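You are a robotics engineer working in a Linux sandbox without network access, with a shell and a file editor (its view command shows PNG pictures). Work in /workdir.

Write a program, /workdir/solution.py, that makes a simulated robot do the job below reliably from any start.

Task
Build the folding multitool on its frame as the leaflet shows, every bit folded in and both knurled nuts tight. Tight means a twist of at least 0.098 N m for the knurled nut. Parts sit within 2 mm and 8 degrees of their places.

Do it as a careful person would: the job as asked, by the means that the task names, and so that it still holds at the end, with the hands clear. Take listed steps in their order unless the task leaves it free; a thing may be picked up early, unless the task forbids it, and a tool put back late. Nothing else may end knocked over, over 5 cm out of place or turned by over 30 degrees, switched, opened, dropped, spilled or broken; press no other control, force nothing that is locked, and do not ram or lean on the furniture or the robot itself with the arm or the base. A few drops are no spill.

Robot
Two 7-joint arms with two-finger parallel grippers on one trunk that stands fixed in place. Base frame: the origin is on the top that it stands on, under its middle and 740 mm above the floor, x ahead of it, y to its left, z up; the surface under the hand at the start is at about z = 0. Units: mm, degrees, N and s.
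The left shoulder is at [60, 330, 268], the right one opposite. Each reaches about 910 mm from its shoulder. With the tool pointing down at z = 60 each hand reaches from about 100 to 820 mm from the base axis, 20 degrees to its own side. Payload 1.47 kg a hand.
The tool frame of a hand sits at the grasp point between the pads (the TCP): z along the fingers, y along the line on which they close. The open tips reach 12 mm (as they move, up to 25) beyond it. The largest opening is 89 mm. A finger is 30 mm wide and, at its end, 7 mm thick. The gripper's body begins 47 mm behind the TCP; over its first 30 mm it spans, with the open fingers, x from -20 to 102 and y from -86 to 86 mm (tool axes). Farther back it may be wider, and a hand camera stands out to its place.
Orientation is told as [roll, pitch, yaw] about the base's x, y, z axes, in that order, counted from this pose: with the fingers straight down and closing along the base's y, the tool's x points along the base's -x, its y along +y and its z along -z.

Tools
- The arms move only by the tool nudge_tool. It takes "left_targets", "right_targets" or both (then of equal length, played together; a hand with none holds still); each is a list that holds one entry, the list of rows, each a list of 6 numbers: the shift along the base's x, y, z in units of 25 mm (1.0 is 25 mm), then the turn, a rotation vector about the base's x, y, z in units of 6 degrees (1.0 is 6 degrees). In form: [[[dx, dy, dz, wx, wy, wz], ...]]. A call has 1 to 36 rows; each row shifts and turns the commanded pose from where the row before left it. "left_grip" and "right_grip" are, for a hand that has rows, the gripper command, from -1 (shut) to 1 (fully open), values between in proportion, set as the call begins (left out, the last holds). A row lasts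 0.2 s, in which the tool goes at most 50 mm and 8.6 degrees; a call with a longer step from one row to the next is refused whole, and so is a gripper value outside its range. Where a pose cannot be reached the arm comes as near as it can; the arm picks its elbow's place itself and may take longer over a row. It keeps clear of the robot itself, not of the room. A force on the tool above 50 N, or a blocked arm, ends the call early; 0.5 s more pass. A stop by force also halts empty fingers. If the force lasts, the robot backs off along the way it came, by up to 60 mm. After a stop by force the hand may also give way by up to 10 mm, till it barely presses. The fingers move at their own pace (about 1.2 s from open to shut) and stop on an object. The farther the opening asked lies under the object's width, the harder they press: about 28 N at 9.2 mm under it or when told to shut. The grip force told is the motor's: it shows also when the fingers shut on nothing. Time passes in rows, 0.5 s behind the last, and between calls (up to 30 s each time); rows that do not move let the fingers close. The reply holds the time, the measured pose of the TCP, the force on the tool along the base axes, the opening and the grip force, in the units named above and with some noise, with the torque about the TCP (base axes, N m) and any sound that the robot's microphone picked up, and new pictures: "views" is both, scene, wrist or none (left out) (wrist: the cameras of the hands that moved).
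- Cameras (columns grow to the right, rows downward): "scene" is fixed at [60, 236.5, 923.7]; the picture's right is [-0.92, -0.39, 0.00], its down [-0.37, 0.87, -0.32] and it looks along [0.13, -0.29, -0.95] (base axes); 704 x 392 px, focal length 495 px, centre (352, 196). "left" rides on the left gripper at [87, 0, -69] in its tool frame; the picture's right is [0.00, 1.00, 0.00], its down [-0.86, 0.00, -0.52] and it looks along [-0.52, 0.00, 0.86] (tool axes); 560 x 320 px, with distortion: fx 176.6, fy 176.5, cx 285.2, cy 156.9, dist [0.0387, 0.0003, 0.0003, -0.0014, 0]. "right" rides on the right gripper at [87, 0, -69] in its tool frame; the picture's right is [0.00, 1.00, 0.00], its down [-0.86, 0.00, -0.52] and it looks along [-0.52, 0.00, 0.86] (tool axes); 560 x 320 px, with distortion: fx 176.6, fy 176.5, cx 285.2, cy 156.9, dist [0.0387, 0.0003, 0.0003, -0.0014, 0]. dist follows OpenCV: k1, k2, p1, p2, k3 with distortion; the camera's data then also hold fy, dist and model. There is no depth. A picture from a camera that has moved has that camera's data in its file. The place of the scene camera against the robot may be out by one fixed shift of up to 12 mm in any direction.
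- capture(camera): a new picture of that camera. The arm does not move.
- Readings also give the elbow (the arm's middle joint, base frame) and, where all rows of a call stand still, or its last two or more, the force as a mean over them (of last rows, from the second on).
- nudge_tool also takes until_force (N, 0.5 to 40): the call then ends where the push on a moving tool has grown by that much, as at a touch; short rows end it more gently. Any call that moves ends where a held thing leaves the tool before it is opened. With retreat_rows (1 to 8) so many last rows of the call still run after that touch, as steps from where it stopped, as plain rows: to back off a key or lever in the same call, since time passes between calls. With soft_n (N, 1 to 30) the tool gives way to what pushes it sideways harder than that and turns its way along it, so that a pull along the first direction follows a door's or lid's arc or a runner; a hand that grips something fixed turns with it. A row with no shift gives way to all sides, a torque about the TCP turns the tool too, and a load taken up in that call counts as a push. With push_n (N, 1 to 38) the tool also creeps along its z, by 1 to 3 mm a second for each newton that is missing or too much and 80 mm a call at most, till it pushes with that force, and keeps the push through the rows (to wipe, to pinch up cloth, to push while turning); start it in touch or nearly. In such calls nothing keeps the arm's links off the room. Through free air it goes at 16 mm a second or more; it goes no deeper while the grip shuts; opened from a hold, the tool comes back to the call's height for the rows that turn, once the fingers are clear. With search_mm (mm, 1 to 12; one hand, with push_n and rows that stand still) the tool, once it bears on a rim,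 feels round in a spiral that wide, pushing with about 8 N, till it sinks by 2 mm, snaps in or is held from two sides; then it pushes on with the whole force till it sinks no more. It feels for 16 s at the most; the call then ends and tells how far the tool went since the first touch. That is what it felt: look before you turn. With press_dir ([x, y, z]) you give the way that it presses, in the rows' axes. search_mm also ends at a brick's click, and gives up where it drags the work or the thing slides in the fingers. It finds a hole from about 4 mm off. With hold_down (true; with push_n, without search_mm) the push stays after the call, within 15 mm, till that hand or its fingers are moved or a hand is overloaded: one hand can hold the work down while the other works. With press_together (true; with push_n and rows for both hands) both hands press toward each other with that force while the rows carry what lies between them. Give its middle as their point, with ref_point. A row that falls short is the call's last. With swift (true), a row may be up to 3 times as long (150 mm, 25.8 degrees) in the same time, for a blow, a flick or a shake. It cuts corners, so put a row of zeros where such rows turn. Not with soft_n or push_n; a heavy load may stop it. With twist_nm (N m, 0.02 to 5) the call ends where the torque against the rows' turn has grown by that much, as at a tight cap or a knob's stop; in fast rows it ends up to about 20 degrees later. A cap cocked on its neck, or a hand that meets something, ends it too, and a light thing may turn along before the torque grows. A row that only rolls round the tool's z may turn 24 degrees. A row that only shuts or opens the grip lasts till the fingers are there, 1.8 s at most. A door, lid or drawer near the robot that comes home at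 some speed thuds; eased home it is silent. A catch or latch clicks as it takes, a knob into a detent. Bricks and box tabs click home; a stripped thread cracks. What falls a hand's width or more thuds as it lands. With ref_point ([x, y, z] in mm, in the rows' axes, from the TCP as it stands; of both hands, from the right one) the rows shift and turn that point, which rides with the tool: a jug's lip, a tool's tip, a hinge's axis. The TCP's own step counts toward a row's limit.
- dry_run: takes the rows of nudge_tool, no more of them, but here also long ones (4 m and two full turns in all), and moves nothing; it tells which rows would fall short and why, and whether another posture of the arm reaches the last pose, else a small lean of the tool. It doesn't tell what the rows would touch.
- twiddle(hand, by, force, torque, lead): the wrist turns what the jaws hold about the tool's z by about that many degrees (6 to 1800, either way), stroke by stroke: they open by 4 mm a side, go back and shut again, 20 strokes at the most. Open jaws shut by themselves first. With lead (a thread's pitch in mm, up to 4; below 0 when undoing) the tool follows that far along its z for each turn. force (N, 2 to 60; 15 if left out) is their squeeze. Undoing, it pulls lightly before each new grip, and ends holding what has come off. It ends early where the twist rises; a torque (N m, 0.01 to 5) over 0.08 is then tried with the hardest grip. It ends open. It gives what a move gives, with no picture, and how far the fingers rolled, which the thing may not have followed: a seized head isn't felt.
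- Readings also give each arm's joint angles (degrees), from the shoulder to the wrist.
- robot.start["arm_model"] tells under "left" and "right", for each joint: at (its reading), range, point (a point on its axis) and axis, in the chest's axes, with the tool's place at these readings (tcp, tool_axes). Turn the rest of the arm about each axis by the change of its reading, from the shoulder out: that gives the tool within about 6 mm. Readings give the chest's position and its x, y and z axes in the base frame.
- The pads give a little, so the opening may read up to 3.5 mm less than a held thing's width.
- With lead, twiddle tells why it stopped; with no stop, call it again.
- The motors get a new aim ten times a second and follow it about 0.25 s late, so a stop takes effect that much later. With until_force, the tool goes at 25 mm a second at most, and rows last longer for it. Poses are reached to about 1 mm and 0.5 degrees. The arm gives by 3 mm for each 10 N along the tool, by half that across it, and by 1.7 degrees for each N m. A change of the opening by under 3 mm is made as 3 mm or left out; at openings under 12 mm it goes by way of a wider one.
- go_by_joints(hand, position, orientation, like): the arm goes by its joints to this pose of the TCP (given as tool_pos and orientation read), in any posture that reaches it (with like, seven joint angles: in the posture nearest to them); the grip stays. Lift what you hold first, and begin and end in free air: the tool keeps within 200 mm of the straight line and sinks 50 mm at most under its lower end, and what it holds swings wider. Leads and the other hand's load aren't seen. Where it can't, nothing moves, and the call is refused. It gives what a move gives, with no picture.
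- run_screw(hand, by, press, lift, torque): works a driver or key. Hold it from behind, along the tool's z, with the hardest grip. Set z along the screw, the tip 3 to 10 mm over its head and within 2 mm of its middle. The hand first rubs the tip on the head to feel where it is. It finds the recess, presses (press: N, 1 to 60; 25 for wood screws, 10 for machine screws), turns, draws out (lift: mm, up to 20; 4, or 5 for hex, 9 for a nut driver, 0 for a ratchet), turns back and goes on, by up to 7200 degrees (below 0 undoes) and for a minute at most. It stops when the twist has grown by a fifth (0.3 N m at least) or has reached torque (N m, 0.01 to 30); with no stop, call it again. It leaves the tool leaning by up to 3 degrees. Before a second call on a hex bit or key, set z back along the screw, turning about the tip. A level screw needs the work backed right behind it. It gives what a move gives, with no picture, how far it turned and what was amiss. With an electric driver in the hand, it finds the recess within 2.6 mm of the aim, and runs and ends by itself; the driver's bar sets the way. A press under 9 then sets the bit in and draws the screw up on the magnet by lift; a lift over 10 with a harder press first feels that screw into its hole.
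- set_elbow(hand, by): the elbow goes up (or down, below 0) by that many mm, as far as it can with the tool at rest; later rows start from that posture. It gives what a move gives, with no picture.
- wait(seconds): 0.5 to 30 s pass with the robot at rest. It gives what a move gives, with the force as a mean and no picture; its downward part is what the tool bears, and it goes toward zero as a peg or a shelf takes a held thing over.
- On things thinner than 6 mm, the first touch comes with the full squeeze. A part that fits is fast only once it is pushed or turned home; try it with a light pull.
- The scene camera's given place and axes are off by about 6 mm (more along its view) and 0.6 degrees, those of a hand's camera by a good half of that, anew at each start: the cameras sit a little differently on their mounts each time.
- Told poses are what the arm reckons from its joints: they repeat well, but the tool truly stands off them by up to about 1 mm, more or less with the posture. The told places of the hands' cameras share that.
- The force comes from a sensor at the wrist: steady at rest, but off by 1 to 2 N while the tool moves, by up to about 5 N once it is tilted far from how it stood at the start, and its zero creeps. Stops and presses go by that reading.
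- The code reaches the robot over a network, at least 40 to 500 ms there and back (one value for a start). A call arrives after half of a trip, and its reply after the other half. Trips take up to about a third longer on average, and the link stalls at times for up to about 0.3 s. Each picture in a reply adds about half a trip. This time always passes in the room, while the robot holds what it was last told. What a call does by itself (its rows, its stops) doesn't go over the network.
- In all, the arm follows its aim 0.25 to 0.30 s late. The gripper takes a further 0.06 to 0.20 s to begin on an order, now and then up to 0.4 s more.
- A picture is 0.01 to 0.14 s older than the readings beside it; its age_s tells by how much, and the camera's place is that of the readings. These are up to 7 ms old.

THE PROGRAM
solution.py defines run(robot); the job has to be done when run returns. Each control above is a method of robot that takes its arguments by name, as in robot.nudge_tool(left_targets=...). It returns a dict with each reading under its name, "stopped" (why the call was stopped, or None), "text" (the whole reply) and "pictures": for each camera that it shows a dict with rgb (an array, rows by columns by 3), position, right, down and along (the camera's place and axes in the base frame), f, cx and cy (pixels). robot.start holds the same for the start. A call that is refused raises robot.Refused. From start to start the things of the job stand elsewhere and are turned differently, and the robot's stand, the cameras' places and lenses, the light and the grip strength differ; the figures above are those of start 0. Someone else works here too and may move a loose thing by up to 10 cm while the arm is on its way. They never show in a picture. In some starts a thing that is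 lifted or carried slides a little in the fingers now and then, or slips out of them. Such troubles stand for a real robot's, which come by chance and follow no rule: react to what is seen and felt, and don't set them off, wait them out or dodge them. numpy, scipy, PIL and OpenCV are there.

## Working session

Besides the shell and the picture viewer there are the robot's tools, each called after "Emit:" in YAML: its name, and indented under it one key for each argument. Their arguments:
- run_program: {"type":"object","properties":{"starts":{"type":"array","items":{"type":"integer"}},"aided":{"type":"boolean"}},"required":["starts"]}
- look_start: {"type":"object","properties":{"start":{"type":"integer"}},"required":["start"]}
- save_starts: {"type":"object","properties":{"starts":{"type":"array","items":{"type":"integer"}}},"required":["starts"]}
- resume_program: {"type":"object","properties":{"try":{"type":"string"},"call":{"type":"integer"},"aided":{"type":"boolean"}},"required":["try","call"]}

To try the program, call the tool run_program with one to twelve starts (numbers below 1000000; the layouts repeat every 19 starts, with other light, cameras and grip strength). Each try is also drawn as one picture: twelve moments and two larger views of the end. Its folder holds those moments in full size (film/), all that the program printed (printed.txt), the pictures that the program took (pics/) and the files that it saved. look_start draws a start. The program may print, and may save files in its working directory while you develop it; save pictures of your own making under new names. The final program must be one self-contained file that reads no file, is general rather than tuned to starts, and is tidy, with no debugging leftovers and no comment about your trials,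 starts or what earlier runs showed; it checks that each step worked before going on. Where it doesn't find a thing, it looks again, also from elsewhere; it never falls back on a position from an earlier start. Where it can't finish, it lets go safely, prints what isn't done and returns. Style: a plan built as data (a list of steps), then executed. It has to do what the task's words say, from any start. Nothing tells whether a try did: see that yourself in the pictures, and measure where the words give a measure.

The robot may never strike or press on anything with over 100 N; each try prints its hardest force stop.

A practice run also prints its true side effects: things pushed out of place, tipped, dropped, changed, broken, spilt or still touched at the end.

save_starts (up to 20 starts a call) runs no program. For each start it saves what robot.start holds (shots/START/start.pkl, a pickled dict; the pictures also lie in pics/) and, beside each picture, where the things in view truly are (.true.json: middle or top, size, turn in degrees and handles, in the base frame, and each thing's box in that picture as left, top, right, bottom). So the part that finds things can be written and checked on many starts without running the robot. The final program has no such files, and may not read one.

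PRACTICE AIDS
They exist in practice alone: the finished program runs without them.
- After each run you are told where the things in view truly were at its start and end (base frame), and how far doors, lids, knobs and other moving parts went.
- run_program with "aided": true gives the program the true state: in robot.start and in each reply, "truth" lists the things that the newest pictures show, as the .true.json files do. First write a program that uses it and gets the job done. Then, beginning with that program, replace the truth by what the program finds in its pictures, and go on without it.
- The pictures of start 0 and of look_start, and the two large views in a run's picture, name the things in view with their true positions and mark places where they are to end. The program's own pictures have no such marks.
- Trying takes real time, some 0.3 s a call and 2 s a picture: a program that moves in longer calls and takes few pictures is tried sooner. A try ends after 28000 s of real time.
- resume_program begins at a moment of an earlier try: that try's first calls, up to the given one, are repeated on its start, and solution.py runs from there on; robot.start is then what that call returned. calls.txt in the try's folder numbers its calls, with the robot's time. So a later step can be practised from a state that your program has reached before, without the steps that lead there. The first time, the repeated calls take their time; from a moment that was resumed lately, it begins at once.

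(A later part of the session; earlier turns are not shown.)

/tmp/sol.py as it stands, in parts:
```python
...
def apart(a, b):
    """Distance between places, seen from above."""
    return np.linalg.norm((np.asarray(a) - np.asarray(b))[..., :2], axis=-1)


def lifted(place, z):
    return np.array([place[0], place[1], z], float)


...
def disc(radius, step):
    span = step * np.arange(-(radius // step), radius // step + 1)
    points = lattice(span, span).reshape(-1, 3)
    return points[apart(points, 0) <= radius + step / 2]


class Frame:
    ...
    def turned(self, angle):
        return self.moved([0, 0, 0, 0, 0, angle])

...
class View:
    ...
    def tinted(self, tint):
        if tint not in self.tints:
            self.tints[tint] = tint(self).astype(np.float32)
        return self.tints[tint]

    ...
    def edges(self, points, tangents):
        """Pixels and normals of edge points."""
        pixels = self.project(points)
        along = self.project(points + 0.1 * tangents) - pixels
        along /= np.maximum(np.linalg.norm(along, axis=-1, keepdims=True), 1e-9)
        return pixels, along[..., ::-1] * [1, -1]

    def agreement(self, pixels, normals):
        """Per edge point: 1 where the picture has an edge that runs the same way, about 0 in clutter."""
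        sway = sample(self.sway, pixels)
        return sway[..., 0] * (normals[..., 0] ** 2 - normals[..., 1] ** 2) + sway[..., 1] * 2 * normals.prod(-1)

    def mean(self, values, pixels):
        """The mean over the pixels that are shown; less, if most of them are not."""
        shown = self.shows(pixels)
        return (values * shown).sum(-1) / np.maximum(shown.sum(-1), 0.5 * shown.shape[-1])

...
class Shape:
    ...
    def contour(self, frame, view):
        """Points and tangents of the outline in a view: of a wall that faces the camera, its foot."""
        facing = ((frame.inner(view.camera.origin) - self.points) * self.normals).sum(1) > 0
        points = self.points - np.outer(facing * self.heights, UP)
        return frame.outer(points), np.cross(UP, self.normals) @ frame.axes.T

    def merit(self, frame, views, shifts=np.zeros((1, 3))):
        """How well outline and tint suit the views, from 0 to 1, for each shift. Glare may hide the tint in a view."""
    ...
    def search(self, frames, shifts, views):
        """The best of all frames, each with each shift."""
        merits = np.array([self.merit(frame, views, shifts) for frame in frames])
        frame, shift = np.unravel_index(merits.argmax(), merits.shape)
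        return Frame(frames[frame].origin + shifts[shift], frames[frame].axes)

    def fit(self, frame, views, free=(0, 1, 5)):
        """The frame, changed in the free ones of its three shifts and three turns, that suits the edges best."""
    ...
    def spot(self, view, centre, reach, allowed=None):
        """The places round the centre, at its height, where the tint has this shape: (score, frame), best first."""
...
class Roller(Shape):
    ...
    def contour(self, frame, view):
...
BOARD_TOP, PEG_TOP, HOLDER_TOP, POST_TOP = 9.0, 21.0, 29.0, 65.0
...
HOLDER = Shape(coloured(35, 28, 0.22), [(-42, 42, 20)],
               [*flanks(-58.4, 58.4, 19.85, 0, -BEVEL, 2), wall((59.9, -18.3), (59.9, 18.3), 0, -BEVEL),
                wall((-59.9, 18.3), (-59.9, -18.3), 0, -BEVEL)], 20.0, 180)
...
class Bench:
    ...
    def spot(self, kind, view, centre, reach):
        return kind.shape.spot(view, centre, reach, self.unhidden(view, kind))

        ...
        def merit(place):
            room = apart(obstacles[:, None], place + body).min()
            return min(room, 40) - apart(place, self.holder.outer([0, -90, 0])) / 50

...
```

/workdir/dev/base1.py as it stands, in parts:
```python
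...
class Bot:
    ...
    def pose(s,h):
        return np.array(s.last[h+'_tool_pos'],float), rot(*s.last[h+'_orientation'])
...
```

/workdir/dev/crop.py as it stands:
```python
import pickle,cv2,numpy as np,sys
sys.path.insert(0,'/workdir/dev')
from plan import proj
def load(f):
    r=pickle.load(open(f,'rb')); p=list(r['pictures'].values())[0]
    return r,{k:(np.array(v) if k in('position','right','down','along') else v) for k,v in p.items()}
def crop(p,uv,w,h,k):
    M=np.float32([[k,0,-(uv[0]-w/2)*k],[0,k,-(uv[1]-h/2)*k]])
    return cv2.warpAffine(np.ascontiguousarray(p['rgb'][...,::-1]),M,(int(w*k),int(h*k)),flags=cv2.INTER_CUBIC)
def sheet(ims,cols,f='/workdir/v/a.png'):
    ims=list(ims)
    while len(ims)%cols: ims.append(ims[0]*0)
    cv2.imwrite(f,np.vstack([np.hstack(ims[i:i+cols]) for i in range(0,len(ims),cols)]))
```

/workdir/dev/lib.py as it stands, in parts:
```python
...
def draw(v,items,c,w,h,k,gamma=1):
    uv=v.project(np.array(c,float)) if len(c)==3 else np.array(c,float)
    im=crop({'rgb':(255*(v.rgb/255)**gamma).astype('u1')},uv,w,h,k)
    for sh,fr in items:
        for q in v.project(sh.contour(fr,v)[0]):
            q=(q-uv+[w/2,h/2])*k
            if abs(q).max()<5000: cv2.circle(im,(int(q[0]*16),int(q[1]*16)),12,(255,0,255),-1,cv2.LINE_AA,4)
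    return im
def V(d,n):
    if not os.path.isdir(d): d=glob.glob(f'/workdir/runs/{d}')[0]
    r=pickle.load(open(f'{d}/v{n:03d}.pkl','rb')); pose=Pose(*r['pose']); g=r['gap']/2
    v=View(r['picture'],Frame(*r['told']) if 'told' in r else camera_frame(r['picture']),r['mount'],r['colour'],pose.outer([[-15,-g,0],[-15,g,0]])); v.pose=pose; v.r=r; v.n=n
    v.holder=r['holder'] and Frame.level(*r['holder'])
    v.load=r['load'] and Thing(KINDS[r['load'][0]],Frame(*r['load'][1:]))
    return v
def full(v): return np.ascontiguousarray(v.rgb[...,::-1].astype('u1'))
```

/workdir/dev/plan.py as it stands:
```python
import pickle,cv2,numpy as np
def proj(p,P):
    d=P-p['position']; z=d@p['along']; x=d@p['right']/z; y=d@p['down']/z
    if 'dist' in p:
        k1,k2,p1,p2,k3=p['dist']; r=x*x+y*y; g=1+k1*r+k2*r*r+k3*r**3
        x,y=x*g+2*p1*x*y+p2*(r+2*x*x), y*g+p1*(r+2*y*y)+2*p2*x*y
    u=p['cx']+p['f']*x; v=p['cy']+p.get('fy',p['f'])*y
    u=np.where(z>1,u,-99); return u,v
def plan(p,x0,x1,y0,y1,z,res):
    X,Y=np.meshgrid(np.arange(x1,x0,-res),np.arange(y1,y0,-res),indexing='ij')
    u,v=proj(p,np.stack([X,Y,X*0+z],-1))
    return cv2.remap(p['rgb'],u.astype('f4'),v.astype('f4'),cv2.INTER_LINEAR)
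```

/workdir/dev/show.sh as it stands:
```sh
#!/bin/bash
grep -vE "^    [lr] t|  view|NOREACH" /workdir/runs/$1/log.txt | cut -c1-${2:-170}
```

Emit:
run_program:
  starts: [9,6,1,11,17,2,12,10,8,15,18,16]
  aided: true

```text
start 9: the program ran to its end; ended at 969 s after 927 calls; force stops 0; side effects: none; picture: runs/027_start9/film.png
truly, at the start (base frame, mm): blue hex bit middle [305.0, 164.0, 24.0], turned -90.0 degrees; brass spacer middle [195.0, -165.0, 24.0], turned -90.0 degrees; green star bit middle [250.0, 63.0, 24.0], turned -90.0 degrees; brass spacer middle [195.0, -210.0, 24.0], turned -90.0 degrees; red hex bit middle [195.0, 163.0, 24.0], turned -90.0 degrees; brass spacer middle [195.0, -255.0, 24.0], turned -90.0 degrees; purple cross bit middle [360.0, 64.0, 24.0], turned -90.0 degrees; brass spacer middle [243.0, -165.0, 24.0], turned -90.0 degrees; orange hex bit middle [250.0, 163.0, 24.0], turned -90.0 degrees; brass spacer middle [243.0, -210.0, 24.0], turned -90.0 degrees; black side plate middle [355.0, -215.0, 23.0], turned -90.0 degrees; knurled nut middle [118.0, -175.0, 5.0], turned -43.0 degrees; knurled nut middle [8.0, -117.0, 5.0], turned 162.0 degrees; multitool leaflet middle [545.0, -35.0, 133.0], turned -89.0 degrees; multitool frame middle [260.0, -55.0, 45.0], turned -90.0 degrees; multitool job board middle [285.0, -55.0, 14.0], turned -90.0 degrees
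truly, at the end (base frame, mm): blue hex bit middle [260.0, -44.0, 32.0], turned -90.0 degrees; brass spacer middle [260.0, -18.0, 37.0], turned -90.0 degrees; green star bit middle [260.0, -65.0, 36.0], turned 90.0 degrees; brass spacer middle [260.0, -18.0, 47.0], turned -90.0 degrees; red hex bit middle [260.0, -45.0, 42.0], turned -90.0 degrees; brass spacer middle [260.0, -92.0, 52.0], turned -87.0 degrees; purple cross bit middle [260.0, -65.0, 47.0], turned 90.0 degrees; brass spacer middle [260.0, -92.0, 32.0], turned -90.0 degrees; orange hex bit middle [260.0, -45.0, 52.0], turned -90.0 degrees; brass spacer middle [260.0, -92.0, 42.0], turned -90.0 degrees; black side plate middle [260.0, -55.0, 57.0], turned -90.0 degrees; knurled nut middle [349.0, -55.0, 14.0], turned -57.0 degrees; knurled nut middle [350.0, -55.0, 25.0], turned 148.0 degrees; multitool frame middle [260.0, -55.0, 45.0], turned -90.0 degrees; multitool job board middle [285.0, -55.0, 14.0], turned -90.0 degrees; multitool leaflet middle [545.0, -35.0, 133.0], turned -89.0 degrees
The multitool is built and both nuts are tight.

start 6: the program ran to its end; ended at 887 s after 815 calls; force stops 0; side effects: none; picture: runs/027_start6/film.png
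truly, at the start (base frame, mm): blue hex bit middle [355.0, 214.0, 24.0], turned -90.0 degrees; brass spacer middle [245.0, -115.0, 24.0], turned -90.0 degrees; green star bit middle [300.0, 114.0, 24.0], turned -90.0 degrees; brass spacer middle [245.0, -160.0, 24.0], turned -90.0 degrees; red hex bit middle [245.0, 213.0, 24.0], turned -90.0 degrees; brass spacer middle [245.0, -205.0, 24.0], turned -90.0 degrees; purple cross bit middle [410.0, 114.0, 24.0], turned -90.0 degrees; brass spacer middle [293.0, -115.0, 24.0], turned -90.0 degrees; orange hex bit middle [300.0, 214.0, 24.0], turned -90.0 degrees; brass spacer middle [293.0, -160.0, 24.0], turned -90.0 degrees; black side plate middle [405.0, -165.0, 23.0], turned -90.0 degrees; knurled nut middle [231.0, 42.0, 14.0], turned 29.0 degrees; knurled nut middle [178.0, -268.0, 5.0], turned 71.0 degrees; multitool leaflet middle [601.0, -35.0, 133.0], turned -89.0 degrees; multitool frame middle [310.0, -5.0, 45.0], turned -90.0 degrees; multitool job board middle [335.0, -5.0, 14.0], turned -90.0 degrees
truly, at the end (base frame, mm): blue hex bit middle [310.0, 6.0, 32.0], turned -89.0 degrees; green star bit middle [310.0, -15.0, 36.0], turned 91.0 degrees; brass spacer middle [310.0, 32.0, 47.0], turned -103.0 degrees; red hex bit middle [310.0, 6.0, 42.0], turned -89.0 degrees; brass spacer middle [311.0, -42.0, 52.0], turned -90.0 degrees; purple cross bit middle [310.0, -15.0, 46.0], turned 91.0 degrees; brass spacer middle [311.0, -42.0, 32.0], turned -104.0 degrees; brass spacer middle [311.0, -42.0, 42.0], turned -89.0 degrees; black side plate middle [310.0, -5.0, 57.0], turned -89.0 degrees; knurled nut middle [400.0, -6.0, 14.0], turned -47.0 degrees; knurled nut middle [178.0, -268.0, 5.0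], turned 71.0 degrees; multitool frame middle [310.0, -5.0, 45.0], turned -89.0 degrees; multitool job board middle [335.0, -5.0, 14.0], turned -90.0 degrees
pick nut: the left arm fell short of its aim
pick nut: the right arm finds no way to [ 179. -269.   76.]
pick nut: the right arm finds no way to [ 179. -269.   76.]
pick nut: the right arm finds no way to [ 179. -269.   76.]
pick nut: the right arm finds no way to [ 179. -269.   76.]
pick nut: the right arm finds no way to [ 179. -269.   76.]
pick nut: the right arm finds no way to [ 179. -269.   76.]
pick nut: the right arm finds no way to [ 179. -269.   76.]
Not done: pick nut

start 1: the program ran to its end; ended at 1206 s after 819 calls; force stops 0; side effects: none; picture: runs/027_start1/film.png
truly, at the start (base frame, mm): blue hex bit middle [355.0, 214.0, 24.0], turned -90.0 degrees; brass spacer middle [245.0, -115.0, 24.0], turned -90.0 degrees; green star bit middle [300.0, 114.0, 24.0], turned -90.0 degrees; brass spacer middle [245.0, -160.0, 24.0], turned -90.0 degrees; red hex bit middle [245.0, 213.0, 24.0], turned -90.0 degrees; brass spacer middle [245.0, -205.0, 24.0], turned -90.0 degrees; purple cross bit middle [410.0, 114.0, 24.0], turned -90.0 degrees; brass spacer middle [293.0, -115.0, 24.0], turned -90.0 degrees; orange hex bit middle [300.0, 214.0, 24.0], turned -90.0 degrees; brass spacer middle [293.0, -160.0, 24.0], turned -90.0 degrees; black side plate middle [405.0, -165.0, 23.0], turned -90.0 degrees; knurled nut middle [158.0, -186.0, 5.0], turned 37.0 degrees; knurled nut middle [436.0, -109.0, 14.0], turned -99.0 degrees; multitool frame middle [310.0, -5.0, 45.0], turned -90.0 degrees; multitool job board middle [335.0, -5.0, 14.0], turned -90.0 degrees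; multitool leaflet middle [601.0, -13.0, 133.0], turned -92.0 degrees
truly, at the end (base frame, mm): blue hex bit middle [310.0, 5.0, 32.0], turned -89.0 degrees; green star bit middle [310.0, -16.0, 36.0], turned 91.0 degrees; red hex bit middle [310.0, 5.0, 42.0], turned -89.0 degrees; brass spacer middle [310.0, -42.0, 52.0], turned -90.0 degrees; purple cross bit middle [310.0, -15.0, 46.0], turned 91.0 degrees; brass spacer middle [311.0, -42.0, 32.0], turned -89.0 degrees; brass spacer middle [311.0, -42.0, 42.0], turned -89.0 degrees; black side plate middle [310.0, -5.0, 57.0], turned -90.0 degrees; knurled nut middle [400.0, -5.0, 25.0], turned 84.0 degrees; knurled nut middle [399.0, -5.0, 14.0], turned -148.0 degrees; multitool frame middle [310.0, -5.0, 45.0], turned -89.0 degrees; multitool job board middle [335.0, -5.0, 14.0], turned -90.0 degrees; multitool leaflet middle [601.0, -13.0, 133.0], turned -92.0 degrees
find the frame and the parts: the views of the left camera do not agree
put the side plate on both posts: the plate jams on the post
The multitool is built and both nuts are tight.

start 11: the program ran to its end; ended at 1025 s after 3157 calls; force stops 0; side effects: none; picture: runs/027_start11/film.png
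truly, at the start (base frame, mm): blue hex bit middle [305.0, 214.0, 24.0], turned -90.0 degrees; brass spacer middle [195.0, -115.0, 24.0], turned -90.0 degrees; green star bit middle [250.0, 113.0, 24.0], turned -90.0 degrees; brass spacer middle [195.0, -160.0, 24.0], turned -90.0 degrees; red hex bit middle [195.0, 213.0, 24.0], turned -90.0 degrees; brass spacer middle [195.0, -205.0, 24.0], turned -90.0 degrees; purple cross bit middle [360.0, 114.0, 24.0], turned -90.0 degrees; brass spacer middle [243.0, -115.0, 24.0], turned -90.0 degrees; orange hex bit middle [250.0, 213.0, 24.0], turned -90.0 degrees; brass spacer middle [243.0, -160.0, 24.0], turned -90.0 degrees; black side plate middle [355.0, -165.0, 23.0], turned -90.0 degrees; knurled nut middle [150.0, -332.0, 5.0], turned 1.0 degrees; knurled nut middle [236.0, -86.0, 14.0], turned -76.0 degrees; multitool frame middle [260.0, -5.0, 45.0], turned -90.0 degrees; multitool leaflet middle [559.0, -20.0, 133.0], turned -89.0 degrees; multitool job board middle [285.0, -5.0, 14.0], turned -90.0 degrees
truly, at the end (base frame, mm): blue hex bit middle [260.0, 5.0, 32.0], turned -89.0 degrees; brass spacer middle [260.0, 32.0, 37.0], turned -89.0 degrees; green star bit middle [260.0, -16.0, 36.0], turned 91.0 degrees; brass spacer middle [260.0, 32.0, 47.0], turned -90.0 degrees; red hex bit middle [260.0, 5.0, 42.0], turned -89.0 degrees; purple cross bit middle [259.0, -16.0, 46.0], turned 93.0 degrees; brass spacer middle [261.0, -42.0, 32.0], turned -91.0 degrees; orange hex bit middle [260.0, 5.0, 52.0], turned -89.0 degrees; brass spacer middle [260.0, -42.0, 42.0], turned -90.0 degrees; black side plate middle [260.0, -5.0, 57.0], turned -89.0 degrees; knurled nut middle [150.0, -332.0, 5.0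], turned 1.0 degrees; knurled nut middle [351.0, -4.0, 14.0], turned -29.0 degrees; multitool frame middle [260.0, -5.0, 45.0], turned -89.0 degrees; multitool job board middle [285.0, -5.0, 14.0], turned -90.0 degrees; multitool leaflet middle [559.0, -20.0, 133.0], turned -89.0 degrees
pick nut: the nut lies out of reach
pick nut: the right arm finds no way to [ 154. -328.   76.]
pick nut: the left arm finds no way to [ 154. -328.   76.]
pick nut: the nut lies out of reach
The multitool is built and both nuts are tight.

start 17: the program ran to its end; ended at 961 s after 1153 calls; force stops 0; side effects: none; picture: runs/027_start17/film.png
truly, at the start (base frame, mm): blue hex bit middle [305.0, 164.0, 24.0], turned -90.0 degrees; green star bit middle [250.0, 63.0, 24.0], turned -90.0 degrees; red hex bit middle [195.0, 163.0, 24.0], turned -90.0 degrees; purple cross bit middle [360.0, 64.0, 24.0], turned -90.0 degrees; brass spacer middle [243.0, -165.0, 24.0], turned -90.0 degrees; orange hex bit middle [250.0, 163.0, 24.0], turned -90.0 degrees; brass spacer middle [243.0, -210.0, 24.0], turned -90.0 degrees; black side plate middle [355.0, -215.0, 23.0], turned -90.0 degrees; knurled nut middle [25.0, -199.0, 5.0], turned -126.0 degrees; knurled nut middle [261.0, -237.0, 14.0], turned 61.0 degrees; multitool leaflet middle [548.0, -44.0, 133.0], turned -89.0 degrees; multitool frame middle [260.0, -55.0, 45.0], turned -90.0 degrees; multitool job board middle [285.0, -55.0, 14.0], turned -90.0 degrees
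truly, at the end (base frame, mm): blue hex bit middle [260.0, -45.0, 32.0], turned -90.0 degrees; green star bit middle [260.0, -66.0, 36.0], turned 90.0 degrees; red hex bit middle [260.0, -45.0, 42.0], turned -90.0 degrees; brass spacer middle [260.0, -92.0, 52.0], turned -86.0 degrees; purple cross bit middle [260.0, -66.0, 46.0], turned 90.0 degrees; brass spacer middle [260.0, -92.0, 32.0], turned -89.0 degrees; brass spacer middle [260.0, -92.0, 42.0], turned -90.0 degrees; black side plate middle [260.0, -55.0, 57.0], turned -90.0 degrees; knurled nut middle [27.0, -201.0, 5.0], turned -125.0 degrees; knurled nut middle [350.0, -55.0, 14.0], turned -28.0 degrees; multitool frame middle [260.0, -55.0, 45.0], turned -90.0 degrees; multitool job board middle [285.0, -55.0, 14.0], turned -90.0 degrees; multitool leaflet middle [548.0, -44.0, 133.0], turned -89.0 degrees
put the green bit on the right post: the green bit does not go onto the post
pick nut: what was taken for the nut does not lift
The multitool is built and both nuts are tight.

start 2: the program ran to its end; ended at 797 s after 692 calls; force stops 0; side effects: none; picture: runs/027_start2/film.png
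truly, at the start (base frame, mm): blue hex bit middle [355.0, 263.0, 24.0], turned -90.0 degrees; green star bit middle [300.0, 163.0, 24.0], turned -90.0 degrees; red hex bit middle [245.0, 263.0, 24.0], turned -90.0 degrees; purple cross bit middle [410.0, 163.0, 24.0], turned -90.0 degrees; brass spacer middle [293.0, -65.0, 24.0], turned -90.0 degrees; orange hex bit middle [300.0, 263.0, 24.0], turned -90.0 degrees; brass spacer middle [293.0, -110.0, 24.0], turned -90.0 degrees; black side plate middle [405.0, -115.0, 23.0], turned -90.0 degrees; knurled nut middle [461.0, 45.0, 14.0], turned -85.0 degrees; knurled nut middle [205.0, -31.0, 14.0], turned 86.0 degrees; multitool leaflet middle [597.0, 56.0, 133.0], turned -90.0 degrees; multitool frame middle [310.0, 45.0, 45.0], turned -90.0 degrees; multitool job board middle [335.0, 45.0, 14.0], turned -90.0 degrees
truly, at the end (base frame, mm): blue hex bit middle [310.0, 56.0, 32.0], turned -90.0 degrees; brass spacer middle [310.0, 82.0, 37.0], turned -90.0 degrees; green star bit middle [310.0, 35.0, 36.0], turned 90.0 degrees; brass spacer middle [310.0, 82.0, 47.0], turned -89.0 degrees; red hex bit middle [310.0, 56.0, 42.0], turned -89.0 degrees; purple cross bit middle [311.0, 35.0, 46.0], turned 89.0 degrees; orange hex bit middle [310.0, 56.0, 52.0], turned -89.0 degrees; black side plate middle [310.0, 45.0, 57.0], turned -90.0 degrees; knurled nut middle [400.0, 45.0, 25.0], turned -99.0 degrees; knurled nut middle [400.0, 44.0, 14.0], turned 39.0 degrees; multitool frame middle [310.0, 45.0, 45.0], turned -90.0 degrees; multitool job board middle [335.0, 45.0, 14.0], turned -90.0 degrees; multitool leaflet middle [597.0, 56.0, 133.0], turned -90.0 degrees
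The multitool is built and both nuts are tight.

start 12: the program ran to its end; ended at 837 s after 731 calls; force stops 0; side effects: none; picture: runs/027_start12/film.png
truly, at the start (base frame, mm): blue hex bit middle [305.0, 164.0, 24.0], turned -90.0 degrees; green star bit middle [250.0, 63.0, 24.0], turned -90.0 degrees; red hex bit middle [195.0, 163.0, 24.0], turned -90.0 degrees; purple cross bit middle [360.0, 64.0, 24.0], turned -90.0 degrees; brass spacer middle [243.0, -165.0, 24.0], turned -90.0 degrees; orange hex bit middle [250.0, 163.0, 24.0], turned -90.0 degrees; brass spacer middle [243.0, -210.0, 24.0], turned -90.0 degrees; black side plate middle [355.0, -215.0, 23.0], turned -90.0 degrees; knurled nut middle [194.0, -226.0, 14.0], turned -97.0 degrees; knurled nut middle [299.0, -110.0, 14.0], turned 141.0 degrees; multitool leaflet middle [550.0, -55.0, 133.0], turned -92.0 degrees; multitool frame middle [260.0, -55.0, 45.0], turned -90.0 degrees; multitool job board middle [285.0, -55.0, 14.0], turned -90.0 degrees
truly, at the end (base frame, mm): blue hex bit middle [260.0, -44.0, 32.0], turned -90.0 degrees; green star bit middle [261.0, -65.0, 36.0], turned 90.0 degrees; red hex bit middle [260.0, -44.0, 42.0], turned -90.0 degrees; black side plate middle [260.0, -54.0, 57.0], turned -90.0 degrees; knurled nut middle [350.0, -55.0, 25.0], turned -55.0 degrees; knurled nut middle [350.0, -56.0, 14.0], turned -133.0 degrees; multitool frame middle [260.0, -55.0, 45.0], turned -90.0 degrees; multitool job board middle [285.0, -55.0, 14.0], turned -90.0 degrees; multitool leaflet middle [550.0, -55.0, 133.0], turned -92.0 degrees
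put a spacer on the left post: the spacer does not go onto the post
The multitool is built and both nuts are tight.

start 10: the program ran to its end; ended at 455 s after 367 calls; force stops 7, the hardest at 50 N; side effects: none; picture: runs/027_start10/film.png
truly, at the start (base frame, mm): blue hex bit middle [305.0, 314.0, 24.0], turned -90.0 degrees; brass spacer middle [195.0, -15.0, 24.0], turned -90.0 degrees; green star bit middle [250.0, 213.0, 24.0], turned -90.0 degrees; brass spacer middle [195.0, -60.0, 24.0], turned -90.0 degrees; red hex bit middle [195.0, 313.0, 24.0], turned -90.0 degrees; brass spacer middle [195.0, -105.0, 24.0], turned -90.0 degrees; purple cross bit middle [360.0, 214.0, 24.0], turned -90.0 degrees; brass spacer middle [243.0, -15.0, 24.0], turned -90.0 degrees; orange hex bit middle [250.0, 313.0, 24.0], turned -90.0 degrees; brass spacer middle [243.0, -60.0, 24.0], turned -90.0 degrees; black side plate middle [355.0, -65.0, 23.0], turned -90.0 degrees; knurled nut middle [415.0, -139.0, 14.0], turned 129.0 degrees; knurled nut middle [224.0, -145.0, 14.0], turned -23.0 degrees; multitool leaflet middle [538.0, 100.0, 133.0], turned -90.0 degrees; multitool frame middle [260.0, 95.0, 45.0], turned -90.0 degrees; multitool job board middle [285.0, 95.0, 14.0], turned -90.0 degrees
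truly, at the end (base frame, mm): blue hex bit middle [261.0, 106.0, 32.0], turned -88.0 degrees; brass spacer middle [195.0, -15.0, 24.0], turned -90.0 degrees; green star bit middle [272.0, 167.0, 12.0], turned -16.0 degrees; brass spacer middle [195.0, -60.0, 24.0], turned -90.0 degrees; red hex bit middle [195.0, 313.0, 24.0], turned -90.0 degrees; brass spacer middle [195.0, -105.0, 24.0], turned -90.0 degrees; purple cross bit middle [360.0, 214.0, 24.0], turned -90.0 degrees; brass spacer middle [260.0, 58.0, 32.0], turned -89.0 degrees; orange hex bit middle [250.0, 313.0, 24.0], turned -90.0 degrees; brass spacer middle [243.0, -60.0, 24.0], turned -90.0 degrees; black side plate middle [355.0, -65.0, 23.0], turned -90.0 degrees; knurled nut middle [415.0, -139.0, 14.0], turned 129.0 degrees; knurled nut middle [224.0, -145.0, 14.0], turned -23.0 degrees; multitool frame middle [260.0, 95.0, 45.0], turned -90.0 degrees; multitool job board middle [285.0, 95.0, 14.0], turned -90.0 degrees; multitool leaflet middle [538.0, 100.0, 133.0], turned -90.0 degrees
put the green bit on the right post: the green bit slipped out of the fingers
put the green bit on the right post: the left arm was stopped: stopped in row 4 (left hand): the force on the tool passed its limit at 50 N (the readings are from after the stop); the commanded pose is now the measured one
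put the green bit on the right post: the left arm was stopped: stopped in row 4 (left hand): the force on the tool passed its limit at 50 N (the readings are from after the stop); the commanded pose is now the measured one
put the green bit on the right post: the left arm was stopped: stopped in row 4 (left hand): the force on the tool passed its limit at 50 N (the readings are from after the stop); the commanded pose is now the measured one
put the green bit on the right post: the left arm was stopped: stopped in row 4 (left hand): the force on the tool passed its limit at 50 N (the readings are from after the stop); the commanded pose is now the measured one
put the green bit on the right post: the left arm was stopped: stopped in row 4 (left hand): the force on the tool passed its limit at 50 N (the readings are from after the stop); the commanded pose is now the measured one
put the green bit on the right post: the left arm was stopped: stopped in row 4 (left hand): the force on the tool passed its limit at 50 N (the readings are from after the stop); the commanded pose is now the measured one
put the green bit on the right post: the left arm was stopped: stopped in row 4 (left hand): the force on the tool passed its limit at 50 N (the readings are from after the stop); the commanded pose is now the measured one
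Not done: put the green bit on the right post; fold the green bit in; put a spacer on the left post; put the red bit on the left post; fold the red bit in; put a spacer on the right post; put the purple bit on the right post; fold the purple bit in; put a spacer on the left post; put the orange bit on the left post; fold the orange bit in; put a spacer on the right post; square the bits up; put the side plate on both posts; pick nut; pick nut

start 8: the program ran to its end; ended at 1051 s after 702 calls; force stops 0; side effects: none; picture: runs/027_start8/film.png
truly, at the start (base frame, mm): blue hex bit middle [355.0, 214.0, 24.0], turned -90.0 degrees; brass spacer middle [245.0, -115.0, 24.0], turned -90.0 degrees; green star bit middle [300.0, 114.0, 24.0], turned -90.0 degrees; brass spacer middle [245.0, -160.0, 24.0], turned -90.0 degrees; red hex bit middle [245.0, 213.0, 24.0], turned -90.0 degrees; brass spacer middle [245.0, -205.0, 24.0], turned -90.0 degrees; purple cross bit middle [410.0, 114.0, 24.0], turned -90.0 degrees; brass spacer middle [293.0, -115.0, 24.0], turned -90.0 degrees; orange hex bit middle [300.0, 214.0, 24.0], turned -90.0 degrees; brass spacer middle [293.0, -160.0, 24.0], turned -90.0 degrees; black side plate middle [405.0, -165.0, 23.0], turned -90.0 degrees; knurled nut middle [310.0, -135.0, 14.0], turned -124.0 degrees; knurled nut middle [292.0, -206.0, 14.0], turned -126.0 degrees; multitool frame middle [310.0, -5.0, 45.0], turned -90.0 degrees; multitool leaflet middle [591.0, -8.0, 133.0], turned -90.0 degrees; multitool job board middle [335.0, -5.0, 14.0], turned -90.0 degrees
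truly, at the end (base frame, mm): blue hex bit middle [310.0, 6.0, 32.0], turned -90.0 degrees; brass spacer middle [310.0, 32.0, 37.0], turned -90.0 degrees; green star bit middle [310.0, -15.0, 36.0], turned 90.0 degrees; brass spacer middle [310.0, 32.0, 47.0], turned -90.0 degrees; red hex bit middle [310.0, 6.0, 42.0], turned -90.0 degrees; purple cross bit middle [310.0, -15.0, 46.0], turned 91.0 degrees; brass spacer middle [310.0, -42.0, 32.0], turned -105.0 degrees; orange hex bit middle [310.0, 6.0, 52.0], turned -90.0 degrees; brass spacer middle [310.0, -42.0, 42.0], turned -74.0 degrees; black side plate middle [310.0, -4.0, 57.0], turned -90.0 degrees; knurled nut middle [400.0, -5.0, 14.0], turned 149.0 degrees; knurled nut middle [400.0, -5.0, 25.0], turned -127.0 degrees; multitool frame middle [310.0, -5.0, 45.0], turned -90.0 degrees; multitool job board middle [335.0, -5.0, 14.0], turned -90.0 degrees; multitool leaflet middle [591.0, -8.0, 133.0], turned -90.0 degrees
put the purple bit on the right post: the purple bit slipped out of the fingers
The multitool is built and both nuts are tight.

start 15: the program ran to its end; ended at 700 s after 666 calls; force stops 0; side effects: none; picture: runs/027_start15/film.png
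truly, at the start (base frame, mm): blue hex bit middle [305.0, 264.0, 24.0], turned -90.0 degrees; brass spacer middle [195.0, -65.0, 24.0], turned -90.0 degrees; green star bit middle [250.0, 163.0, 24.0], turned -90.0 degrees; brass spacer middle [195.0, -110.0, 24.0], turned -90.0 degrees; red hex bit middle [195.0, 263.0, 24.0], turned -90.0 degrees; brass spacer middle [195.0, -155.0, 24.0], turned -90.0 degrees; purple cross bit middle [360.0, 164.0, 24.0], turned -90.0 degrees; brass spacer middle [243.0, -65.0, 24.0], turned -90.0 degrees; orange hex bit middle [250.0, 263.0, 24.0], turned -90.0 degrees; brass spacer middle [243.0, -110.0, 24.0], turned -90.0 degrees; black side plate middle [355.0, -115.0, 23.0], turned -90.0 degrees; knurled nut middle [371.0, -212.0, 14.0], turned 62.0 degrees; knurled nut middle [244.0, -311.0, 5.0], turned -40.0 degrees; multitool leaflet middle [547.0, 35.0, 133.0], turned -91.0 degrees; multitool frame middle [260.0, 45.0, 45.0], turned -90.0 degrees; multitool job board middle [285.0, 45.0, 14.0], turned -90.0 degrees
truly, at the end (base frame, mm): blue hex bit middle [305.0, 264.0, 24.0], turned -90.0 degrees; green star bit middle [250.0, 163.0, 24.0], turned -90.0 degrees; brass spacer middle [195.0, -110.0, 24.0], turned -90.0 degrees; red hex bit middle [195.0, 263.0, 24.0], turned -90.0 degrees; brass spacer middle [195.0, -155.0, 24.0], turned -90.0 degrees; purple cross bit middle [360.0, 164.0, 24.0], turned -90.0 degrees; orange hex bit middle [250.0, 263.0, 24.0], turned -90.0 degrees; brass spacer middle [243.0, -110.0, 24.0], turned -90.0 degrees; black side plate middle [355.0, -115.0, 23.0], turned -90.0 degrees; knurled nut middle [371.0, -212.0, 14.0], turned 62.0 degrees; knurled nut middle [244.0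, -311.0, 5.0], turned -40.0 degrees; multitool frame middle [260.0, 45.0, 45.0], turned -90.0 degrees; multitool job board middle [285.0, 45.0, 14.0], turned -90.0 degrees; multitool leaflet middle [547.0, 35.0, 133.0], turned -91.0 degrees
find the frame and the parts: the frame and its holder are not to be seen
find the frame and the parts: the frame and its holder are not to be seen
find the frame and the parts: the frame and its holder are not to be seen
find the frame and the parts: the frame and its holder are not to be seen
find the frame and the parts: the frame and its holder are not to be seen
find the frame and the parts: the frame and its holder are not to be seen
find the frame and the parts: the frame and its holder are not to be seen
find the frame and the parts: the frame and its holder are not to be seen
Not done: find the frame and the parts; put the blue bit on the left post; fold the blue bit in; put a spacer on the right post; put the green bit on the right post; fold the green bit in; put a spacer on the left post; put the red bit on the left post; fold the red bit in; put a spacer on the right post; put the purple bit on the right post; fold the purple bit in; put a spacer on the left post; put the orange bit on the left post; fold the orange bit in; put a spacer on the right post; square the bits up; put the side plate on both posts; pick nut; pick nut

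start 18: the program ran to its end; ended at 982 s after 675 calls; force stops 0; side effects: none; picture: runs/027_start18/film.png
truly, at the start (base frame, mm): blue hex bit middle [305.0, 164.0, 24.0], turned -90.0 degrees; brass spacer middle [195.0, -165.0, 24.0], turned -90.0 degrees; green star bit middle [250.0, 63.0, 24.0], turned -90.0 degrees; brass spacer middle [195.0, -210.0, 24.0], turned -90.0 degrees; red hex bit middle [195.0, 163.0, 24.0], turned -90.0 degrees; brass spacer middle [195.0, -255.0, 24.0], turned -90.0 degrees; purple cross bit middle [360.0, 64.0, 24.0], turned -90.0 degrees; brass spacer middle [243.0, -165.0, 24.0], turned -90.0 degrees; orange hex bit middle [250.0, 163.0, 24.0], turned -90.0 degrees; brass spacer middle [243.0, -210.0, 24.0], turned -90.0 degrees; black side plate middle [355.0, -215.0, 23.0], turned -90.0 degrees; knurled nut middle [196.0, -79.0, 14.0], turned 62.0 degrees; knurled nut middle [392.0, -248.0, 14.0], turned -64.0 degrees; multitool leaflet middle [553.0, -76.0, 133.0], turned -93.0 degrees; multitool frame middle [260.0, -55.0, 45.0], turned -90.0 degrees; multitool job board middle [285.0, -55.0, 14.0], turned -90.0 degrees
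truly, at the end (base frame, mm): blue hex bit middle [260.0, -45.0, 32.0], turned -89.0 degrees; brass spacer middle [260.0, -18.0, 37.0], turned -89.0 degrees; green star bit middle [260.0, -66.0, 36.0], turned 90.0 degrees; brass spacer middle [260.0, -18.0, 47.0], turned -89.0 degrees; red hex bit middle [260.0, -45.0, 42.0], turned -89.0 degrees; purple cross bit middle [260.0, -66.0, 46.0], turned 90.0 degrees; orange hex bit middle [260.0, -45.0, 52.0], turned -89.0 degrees; black side plate middle [260.0, -55.0, 57.0], turned -90.0 degrees; knurled nut middle [350.0, -55.0, 14.0], turned -59.0 degrees; knurled nut middle [349.0, -54.0, 25.0], turned -110.0 degrees; multitool frame middle [260.0, -55.0, 45.0], turned -89.0 degrees; multitool job board middle [285.0, -55.0, 14.0], turned -90.0 degrees; multitool leaflet middle [553.0, -76.0, 133.0], turned -93.0 degrees
The multitool is built and both nuts are tight.

start 16: the program ran to its end; ended at 1115 s after 991 calls; force stops 0; side effects: none; picture: runs/027_start16/film.png
truly, at the start (base frame, mm): blue hex bit middle [355.0, 264.0, 24.0], turned -90.0 degrees; brass spacer middle [245.0, -65.0, 24.0], turned -90.0 degrees; green star bit middle [300.0, 164.0, 24.0], turned -90.0 degrees; brass spacer middle [245.0, -110.0, 24.0], turned -90.0 degrees; red hex bit middle [245.0, 263.0, 24.0], turned -90.0 degrees; brass spacer middle [245.0, -155.0, 24.0], turned -90.0 degrees; purple cross bit middle [410.0, 164.0, 24.0], turned -90.0 degrees; brass spacer middle [293.0, -65.0, 24.0], turned -90.0 degrees; orange hex bit middle [300.0, 264.0, 24.0], turned -90.0 degrees; brass spacer middle [293.0, -110.0, 24.0], turned -90.0 degrees; black side plate middle [405.0,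 -115.0, 23.0], turned -90.0 degrees; knurled nut middle [397.0, -27.0, 14.0], turned 85.0 degrees; knurled nut middle [412.0, 88.0, 14.0], turned -51.0 degrees; multitool leaflet middle [599.0, 69.0, 133.0], turned -87.0 degrees; multitool frame middle [310.0, 45.0, 45.0], turned -90.0 degrees; multitool job board middle [335.0, 45.0, 14.0], turned -90.0 degrees
truly, at the end (base frame, mm): blue hex bit middle [311.0, 56.0, 32.0], turned -87.0 degrees; green star bit middle [311.0, 35.0, 36.0], turned 91.0 degrees; red hex bit middle [311.0, 56.0, 42.0], turned -88.0 degrees; brass spacer middle [311.0, 9.0, 52.0], turned -88.0 degrees; purple cross bit middle [311.0, 35.0, 46.0], turned 90.0 degrees; brass spacer middle [311.0, 9.0, 32.0], turned -75.0 degrees; brass spacer middle [311.0, 9.0, 42.0], turned -90.0 degrees; black side plate middle [310.0, 46.0, 57.0], turned -89.0 degrees; knurled nut middle [400.0, 45.0, 14.0], turned 128.0 degrees; knurled nut middle [250.0, 45.0, 14.0], turned -48.0 degrees; multitool frame middle [310.0, 46.0, 45.0], turned -89.0 degrees; multitool job board middle [335.0, 45.0, 14.0], turned -90.0 degrees; multitool leaflet middle [599.0, 69.0, 133.0], turned -87.0 degrees
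put the blue bit on the left post: the blue bit slipped out of the fingers
put a spacer on the right post: the spacer does not go onto the post
put a spacer on the left post: the spacer does not go onto the post
put a spacer on the left post: the spacer does not go onto the post
The multitool is built and both nuts are tight.
```

```bash
cd /workdir; grep -h "SEARCH" runs/027*/log.txt | cut -c1-330 | sed -E 's/[0-9.]+/N/g' | sort | uniq -c | sort -rn | head
```

```text
      6 SEARCH stopped in row N (left hand): it sank and bears again, or is held from two sides; the commanded pose is now the measured one ["left joints allow a turn about the tool's z of: [N, -N]", 'the left tool went since the first touch: [-N, N, -N]', 'stopped in row N (left hand): it sank and bears again, or is held 
      4 SEARCH stopped in row N (left hand): it sank and bears again, or is held from two sides; the commanded pose is now the measured one ["left joints allow a turn about the tool's z of: [N, -N]", 'the left tool went since the first touch: [-N, N, -N]', 'stopped in row N (left hand): it sank and bears again, or is held
      3 SEARCH stopped in row N (right hand): it sank and bears again, or is held from two sides; the commanded pose is now the measured one ["right joints allow a turn about the tool's z of: [N, -N]", 'the right tool went since the first touch: [-N, -N, -N]', 'stopped in row N (right hand): it sank and bears again, or is
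      2 SEARCH stopped in row N (right hand): it sank and bears again, or is held from two sides; the commanded pose is now the measured one ["right joints allow a turn about the tool's z of: [N, -N]", 'the right tool went since the first touch: [-N, -N, -N]', 'stopped in row N (right hand): it sank and bears again, or is 
      1 SEARCH stopped in row N (right hand): it sank and bears again, or is held from two sides; the commanded pose is now the measured one ["right joints allow a turn about the tool's z of: [N, -N]", 'the right tool went since the first touch: [-N, N, -N]', 'stopped in row N (right hand): it sank and bears again, or is h
      1 SEARCH stopped in row N (left hand): it sank and bears again, or is held from two sides; the commanded pose is now the measured one ["left joints allow a turn about the tool's z of: [N, -N]", 'the left tool went since the first touch: [N, N, -N]', 'stopped in row N (left hand): it sank and bears again, or is held f
      1 SEARCH None ["right joints allow a turn about the tool's z of: [N, -N]", 'the right tool went since the first touch: [N, -N, N]']
      1 SEARCH None ["right joints allow a turn about the tool's z of: [N, -N]", 'the right tool went since the first touch: [-N, -N, -N]']
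      1 SEARCH None ["left joints allow a turn about the tool's z of: [N, -N]", 'the left tool went since the first touch: [N, -N, -N]']
```

```bash
cd /workdir && dev/show.sh 027_start15 | head -8; grep -c view runs/027_start15/log.txt; cat > /tmp/t.py <<'EOF'
import sys; sys.path.insert(0,'/workdir/dev')
from lib import *
ims=[]
for n in (1,2,11,13,14,15):
    v=V('027_start15',n); print(n,v.r['hand'],v.board_colour,v.pose.origin)
    ims.append(full(v))
cv2.imwrite('/workdir/v/a.png',np.vstack([np.hstack(ims[i:i+2]) for i in (0,2,4)]))
EOF
python3 /tmp/t.py
```

```text
== withdraw
== get_bearings
CAL right [-2.4   0.32  2.08 -0.29 -0.1   0.01] [259.73  44.82  29.  ] y90.0 t0.0
TROUBLE the frame and its holder are not to be seen
== recover the frame and its holder are not to be seen
== get_bearings
CAL right [-2.49  0.59  2.3  -0.25 -0.06  0.06] [259.69  44.85  29.  ] y90.0 t0.0
TROUBLE the frame and its holder are not to be seen
142
1 right [116.13 128.52 108.4 ] [290.2 -17.6 169.4]
2 right [116.13 128.52 108.4 ] [290.2  82.9 169.8]
11 right [116.13 128.52 108.4 ] [290.71  63.94 170.4 ]
13 right [116.13 128.52 108.4 ] [ 289.5  -317.04  169.7 ]
14 left [ 98.03 104.73  86.4 ] [290.7  16.3 170.5]
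15 left [ 98.03 104.73  86.4 ] [290.3 -83.4 170.3]
```

View /workdir/v/a.png

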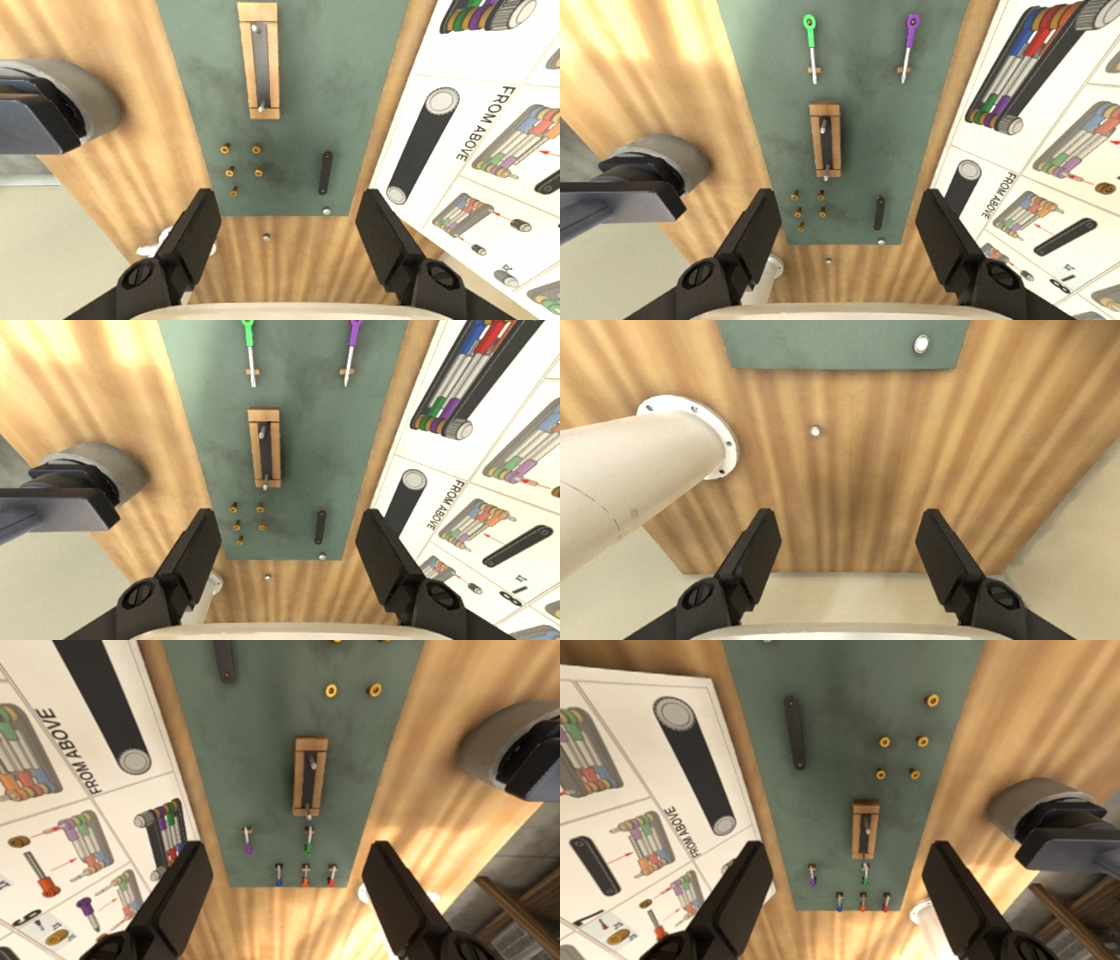

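```bash
cd /workdir && cat > /tmp/t.py <<'EOF'
import sys; sys.path.insert(0,'/workdir/dev')
from lib import *
ims=[]
for n in (1,2,14,15,16,17,18):
    v=V('027_start15',n); x,y=v.camera.origin[:2]
    for s,frame in HOLDER.spot(v, lifted((x, y), HOLDER_TOP), 300)[:3]:
        f = HOLDER.search([frame.turned(angle) for angle in range(-6, 7, 2)], disc(9, 1.5), [v])
        f = HOLDER.fit(f, [v], (0, 1, 2, 5))
        pts,tan=HOLDER.contour(f,v); px,nr=v.edges(pts,tan)
        print(n,round(s,2),frame.origin,frame.yaw,f.origin,round(f.yaw,1),HOLDER.merit(f,[v]),v.mean(v.agreement(px,nr),px))
        if n in(2,14,17) and apart(f.origin,[260,45,0])<20:
            ims.append(draw(v,[(HOLDER,f)],f.origin,110,140,4))
            t=v.tinted(HOLDER.tint); v2=v; rgb=v.rgb.copy(); v.rgb=np.dstack([t]*3)*255; ims.append(draw(v,[],f.origin,110,140,4)); v.rgb=rgb
sheet(ims[:6],3) if ims else 0
EOF
python3 /tmp/t.py; grep -n "def sheet" -A8 dev/crop.py
```

```text
1 0.35 [262.55  49.    29.  ] 89.99999999999999 [262.66  48.05  31.11] 90.1 [0.84] 0.9542235328799621
1 0.31 [424.95  46.2   29.  ] 109.99999999999999 [424.44  56.18  27.3 ] 104.6 [0.27] 0.17239715404437042
1 0.29 [424.95  -1.4   29.  ] 109.99999999999999 [422.74  -9.65  31.71] 104.1 [0.24] 0.15698701427413675
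2 0.55 [265.2  48.7  29. ] 89.99999999999999 [262.88  47.97  31.17] 90.0 [0.76] 0.8239454852858146
2 0.31 [424.8 141.1  29. ] 70.0 [427.41 149.68  25.56] 78.3 [0.36] 0.2307776302154175
2 0.29 [427.6 129.9  29. ] 70.0 [429.14 120.94  22.76] 79.1 [0.26] 0.12564977642788758
14 0.31 [424.63  48.4   29.  ] 109.99999999999999 [425.    48.4   27.08] 100.2 [0.29] 0.16099282377486118
14 0.3 [256.63  42.8   29.  ] 80.0 [258.06  39.08  41.31] 89.5 [0.76] 0.8222744248225846
14 0.29 [424.63 -41.2   29.  ] 109.99999999999999 [424.3  -50.22  29.37] 102.9 [0.3] 0.19270928998545203
15 0.3 [ 427.03 -154.9    29.  ] 109.99999999999999 [ 422.65 -159.32   27.94] 104.3 [0.27] 0.1719845538031285
15 0.3 [424.23 -51.3   29.  ] 70.0 [422.82 -47.    26.96] 76.1 [0.34] 0.26770788363771153
15 0.28 [424.23 -62.5   29.  ] 109.99999999999999 [424.19 -53.86  25.49] 101.2 [0.22] 0.09507226528705015
16 0.36 [256.13  47.5   29.  ] 89.99999999999999 [257.47  39.7   39.73] 89.8 [0.84] 0.9390583153923409
16 0.31 [426.93 142.7   29.  ] 70.0 [427.18 151.36  25.68] 76.9 [0.37] 0.26435107119594253
16 0.3 [426.93 131.5   29.  ] 70.0 [427.68 140.73  25.09] 78.1 [0.32] 0.20640493804000964
17 0.31 [261.61  25.5   29.  ] 70.0 [267.72  34.38  25.09] 80.5 [0.27] 0.23292032263769563
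17 0.27 [261.61   3.1   29.  ] 109.99999999999999 [254.18   6.21  22.36] 100.9 [0.23] 0.14837171379493364
17 0.26 [256.01  14.3   29.  ] 59.99999999999999 [265.38  19.25  31.09] 68.5 [0.19] 0.08513352564836515
18 0.34 [437.68 248.78  29.  ] 70.0 [429.95 252.02  27.68] 79.1 [0.32] 0.23336904424488059
18 0.31 [426.48 173.18  29.  ] 109.99999999999999 [427.17 165.13  28.5 ] 102.9 [0.22] 0.09890422312748978
18 0.31 [426.48 161.98  29.  ] 109.99999999999999 [429.21 153.84  29.52] 102.8 [0.26] 0.14091499901149712
10:def sheet(ims,cols,f='/workdir/v/a.png'):
11-    ims=list(ims)
12-    while len(ims)%cols: ims.append(ims[0]*0)
13-    cv2.imwrite(f,np.vstack([np.hstack(ims[i:i+cols]) for i in range(0,len(ims),cols)]))
```

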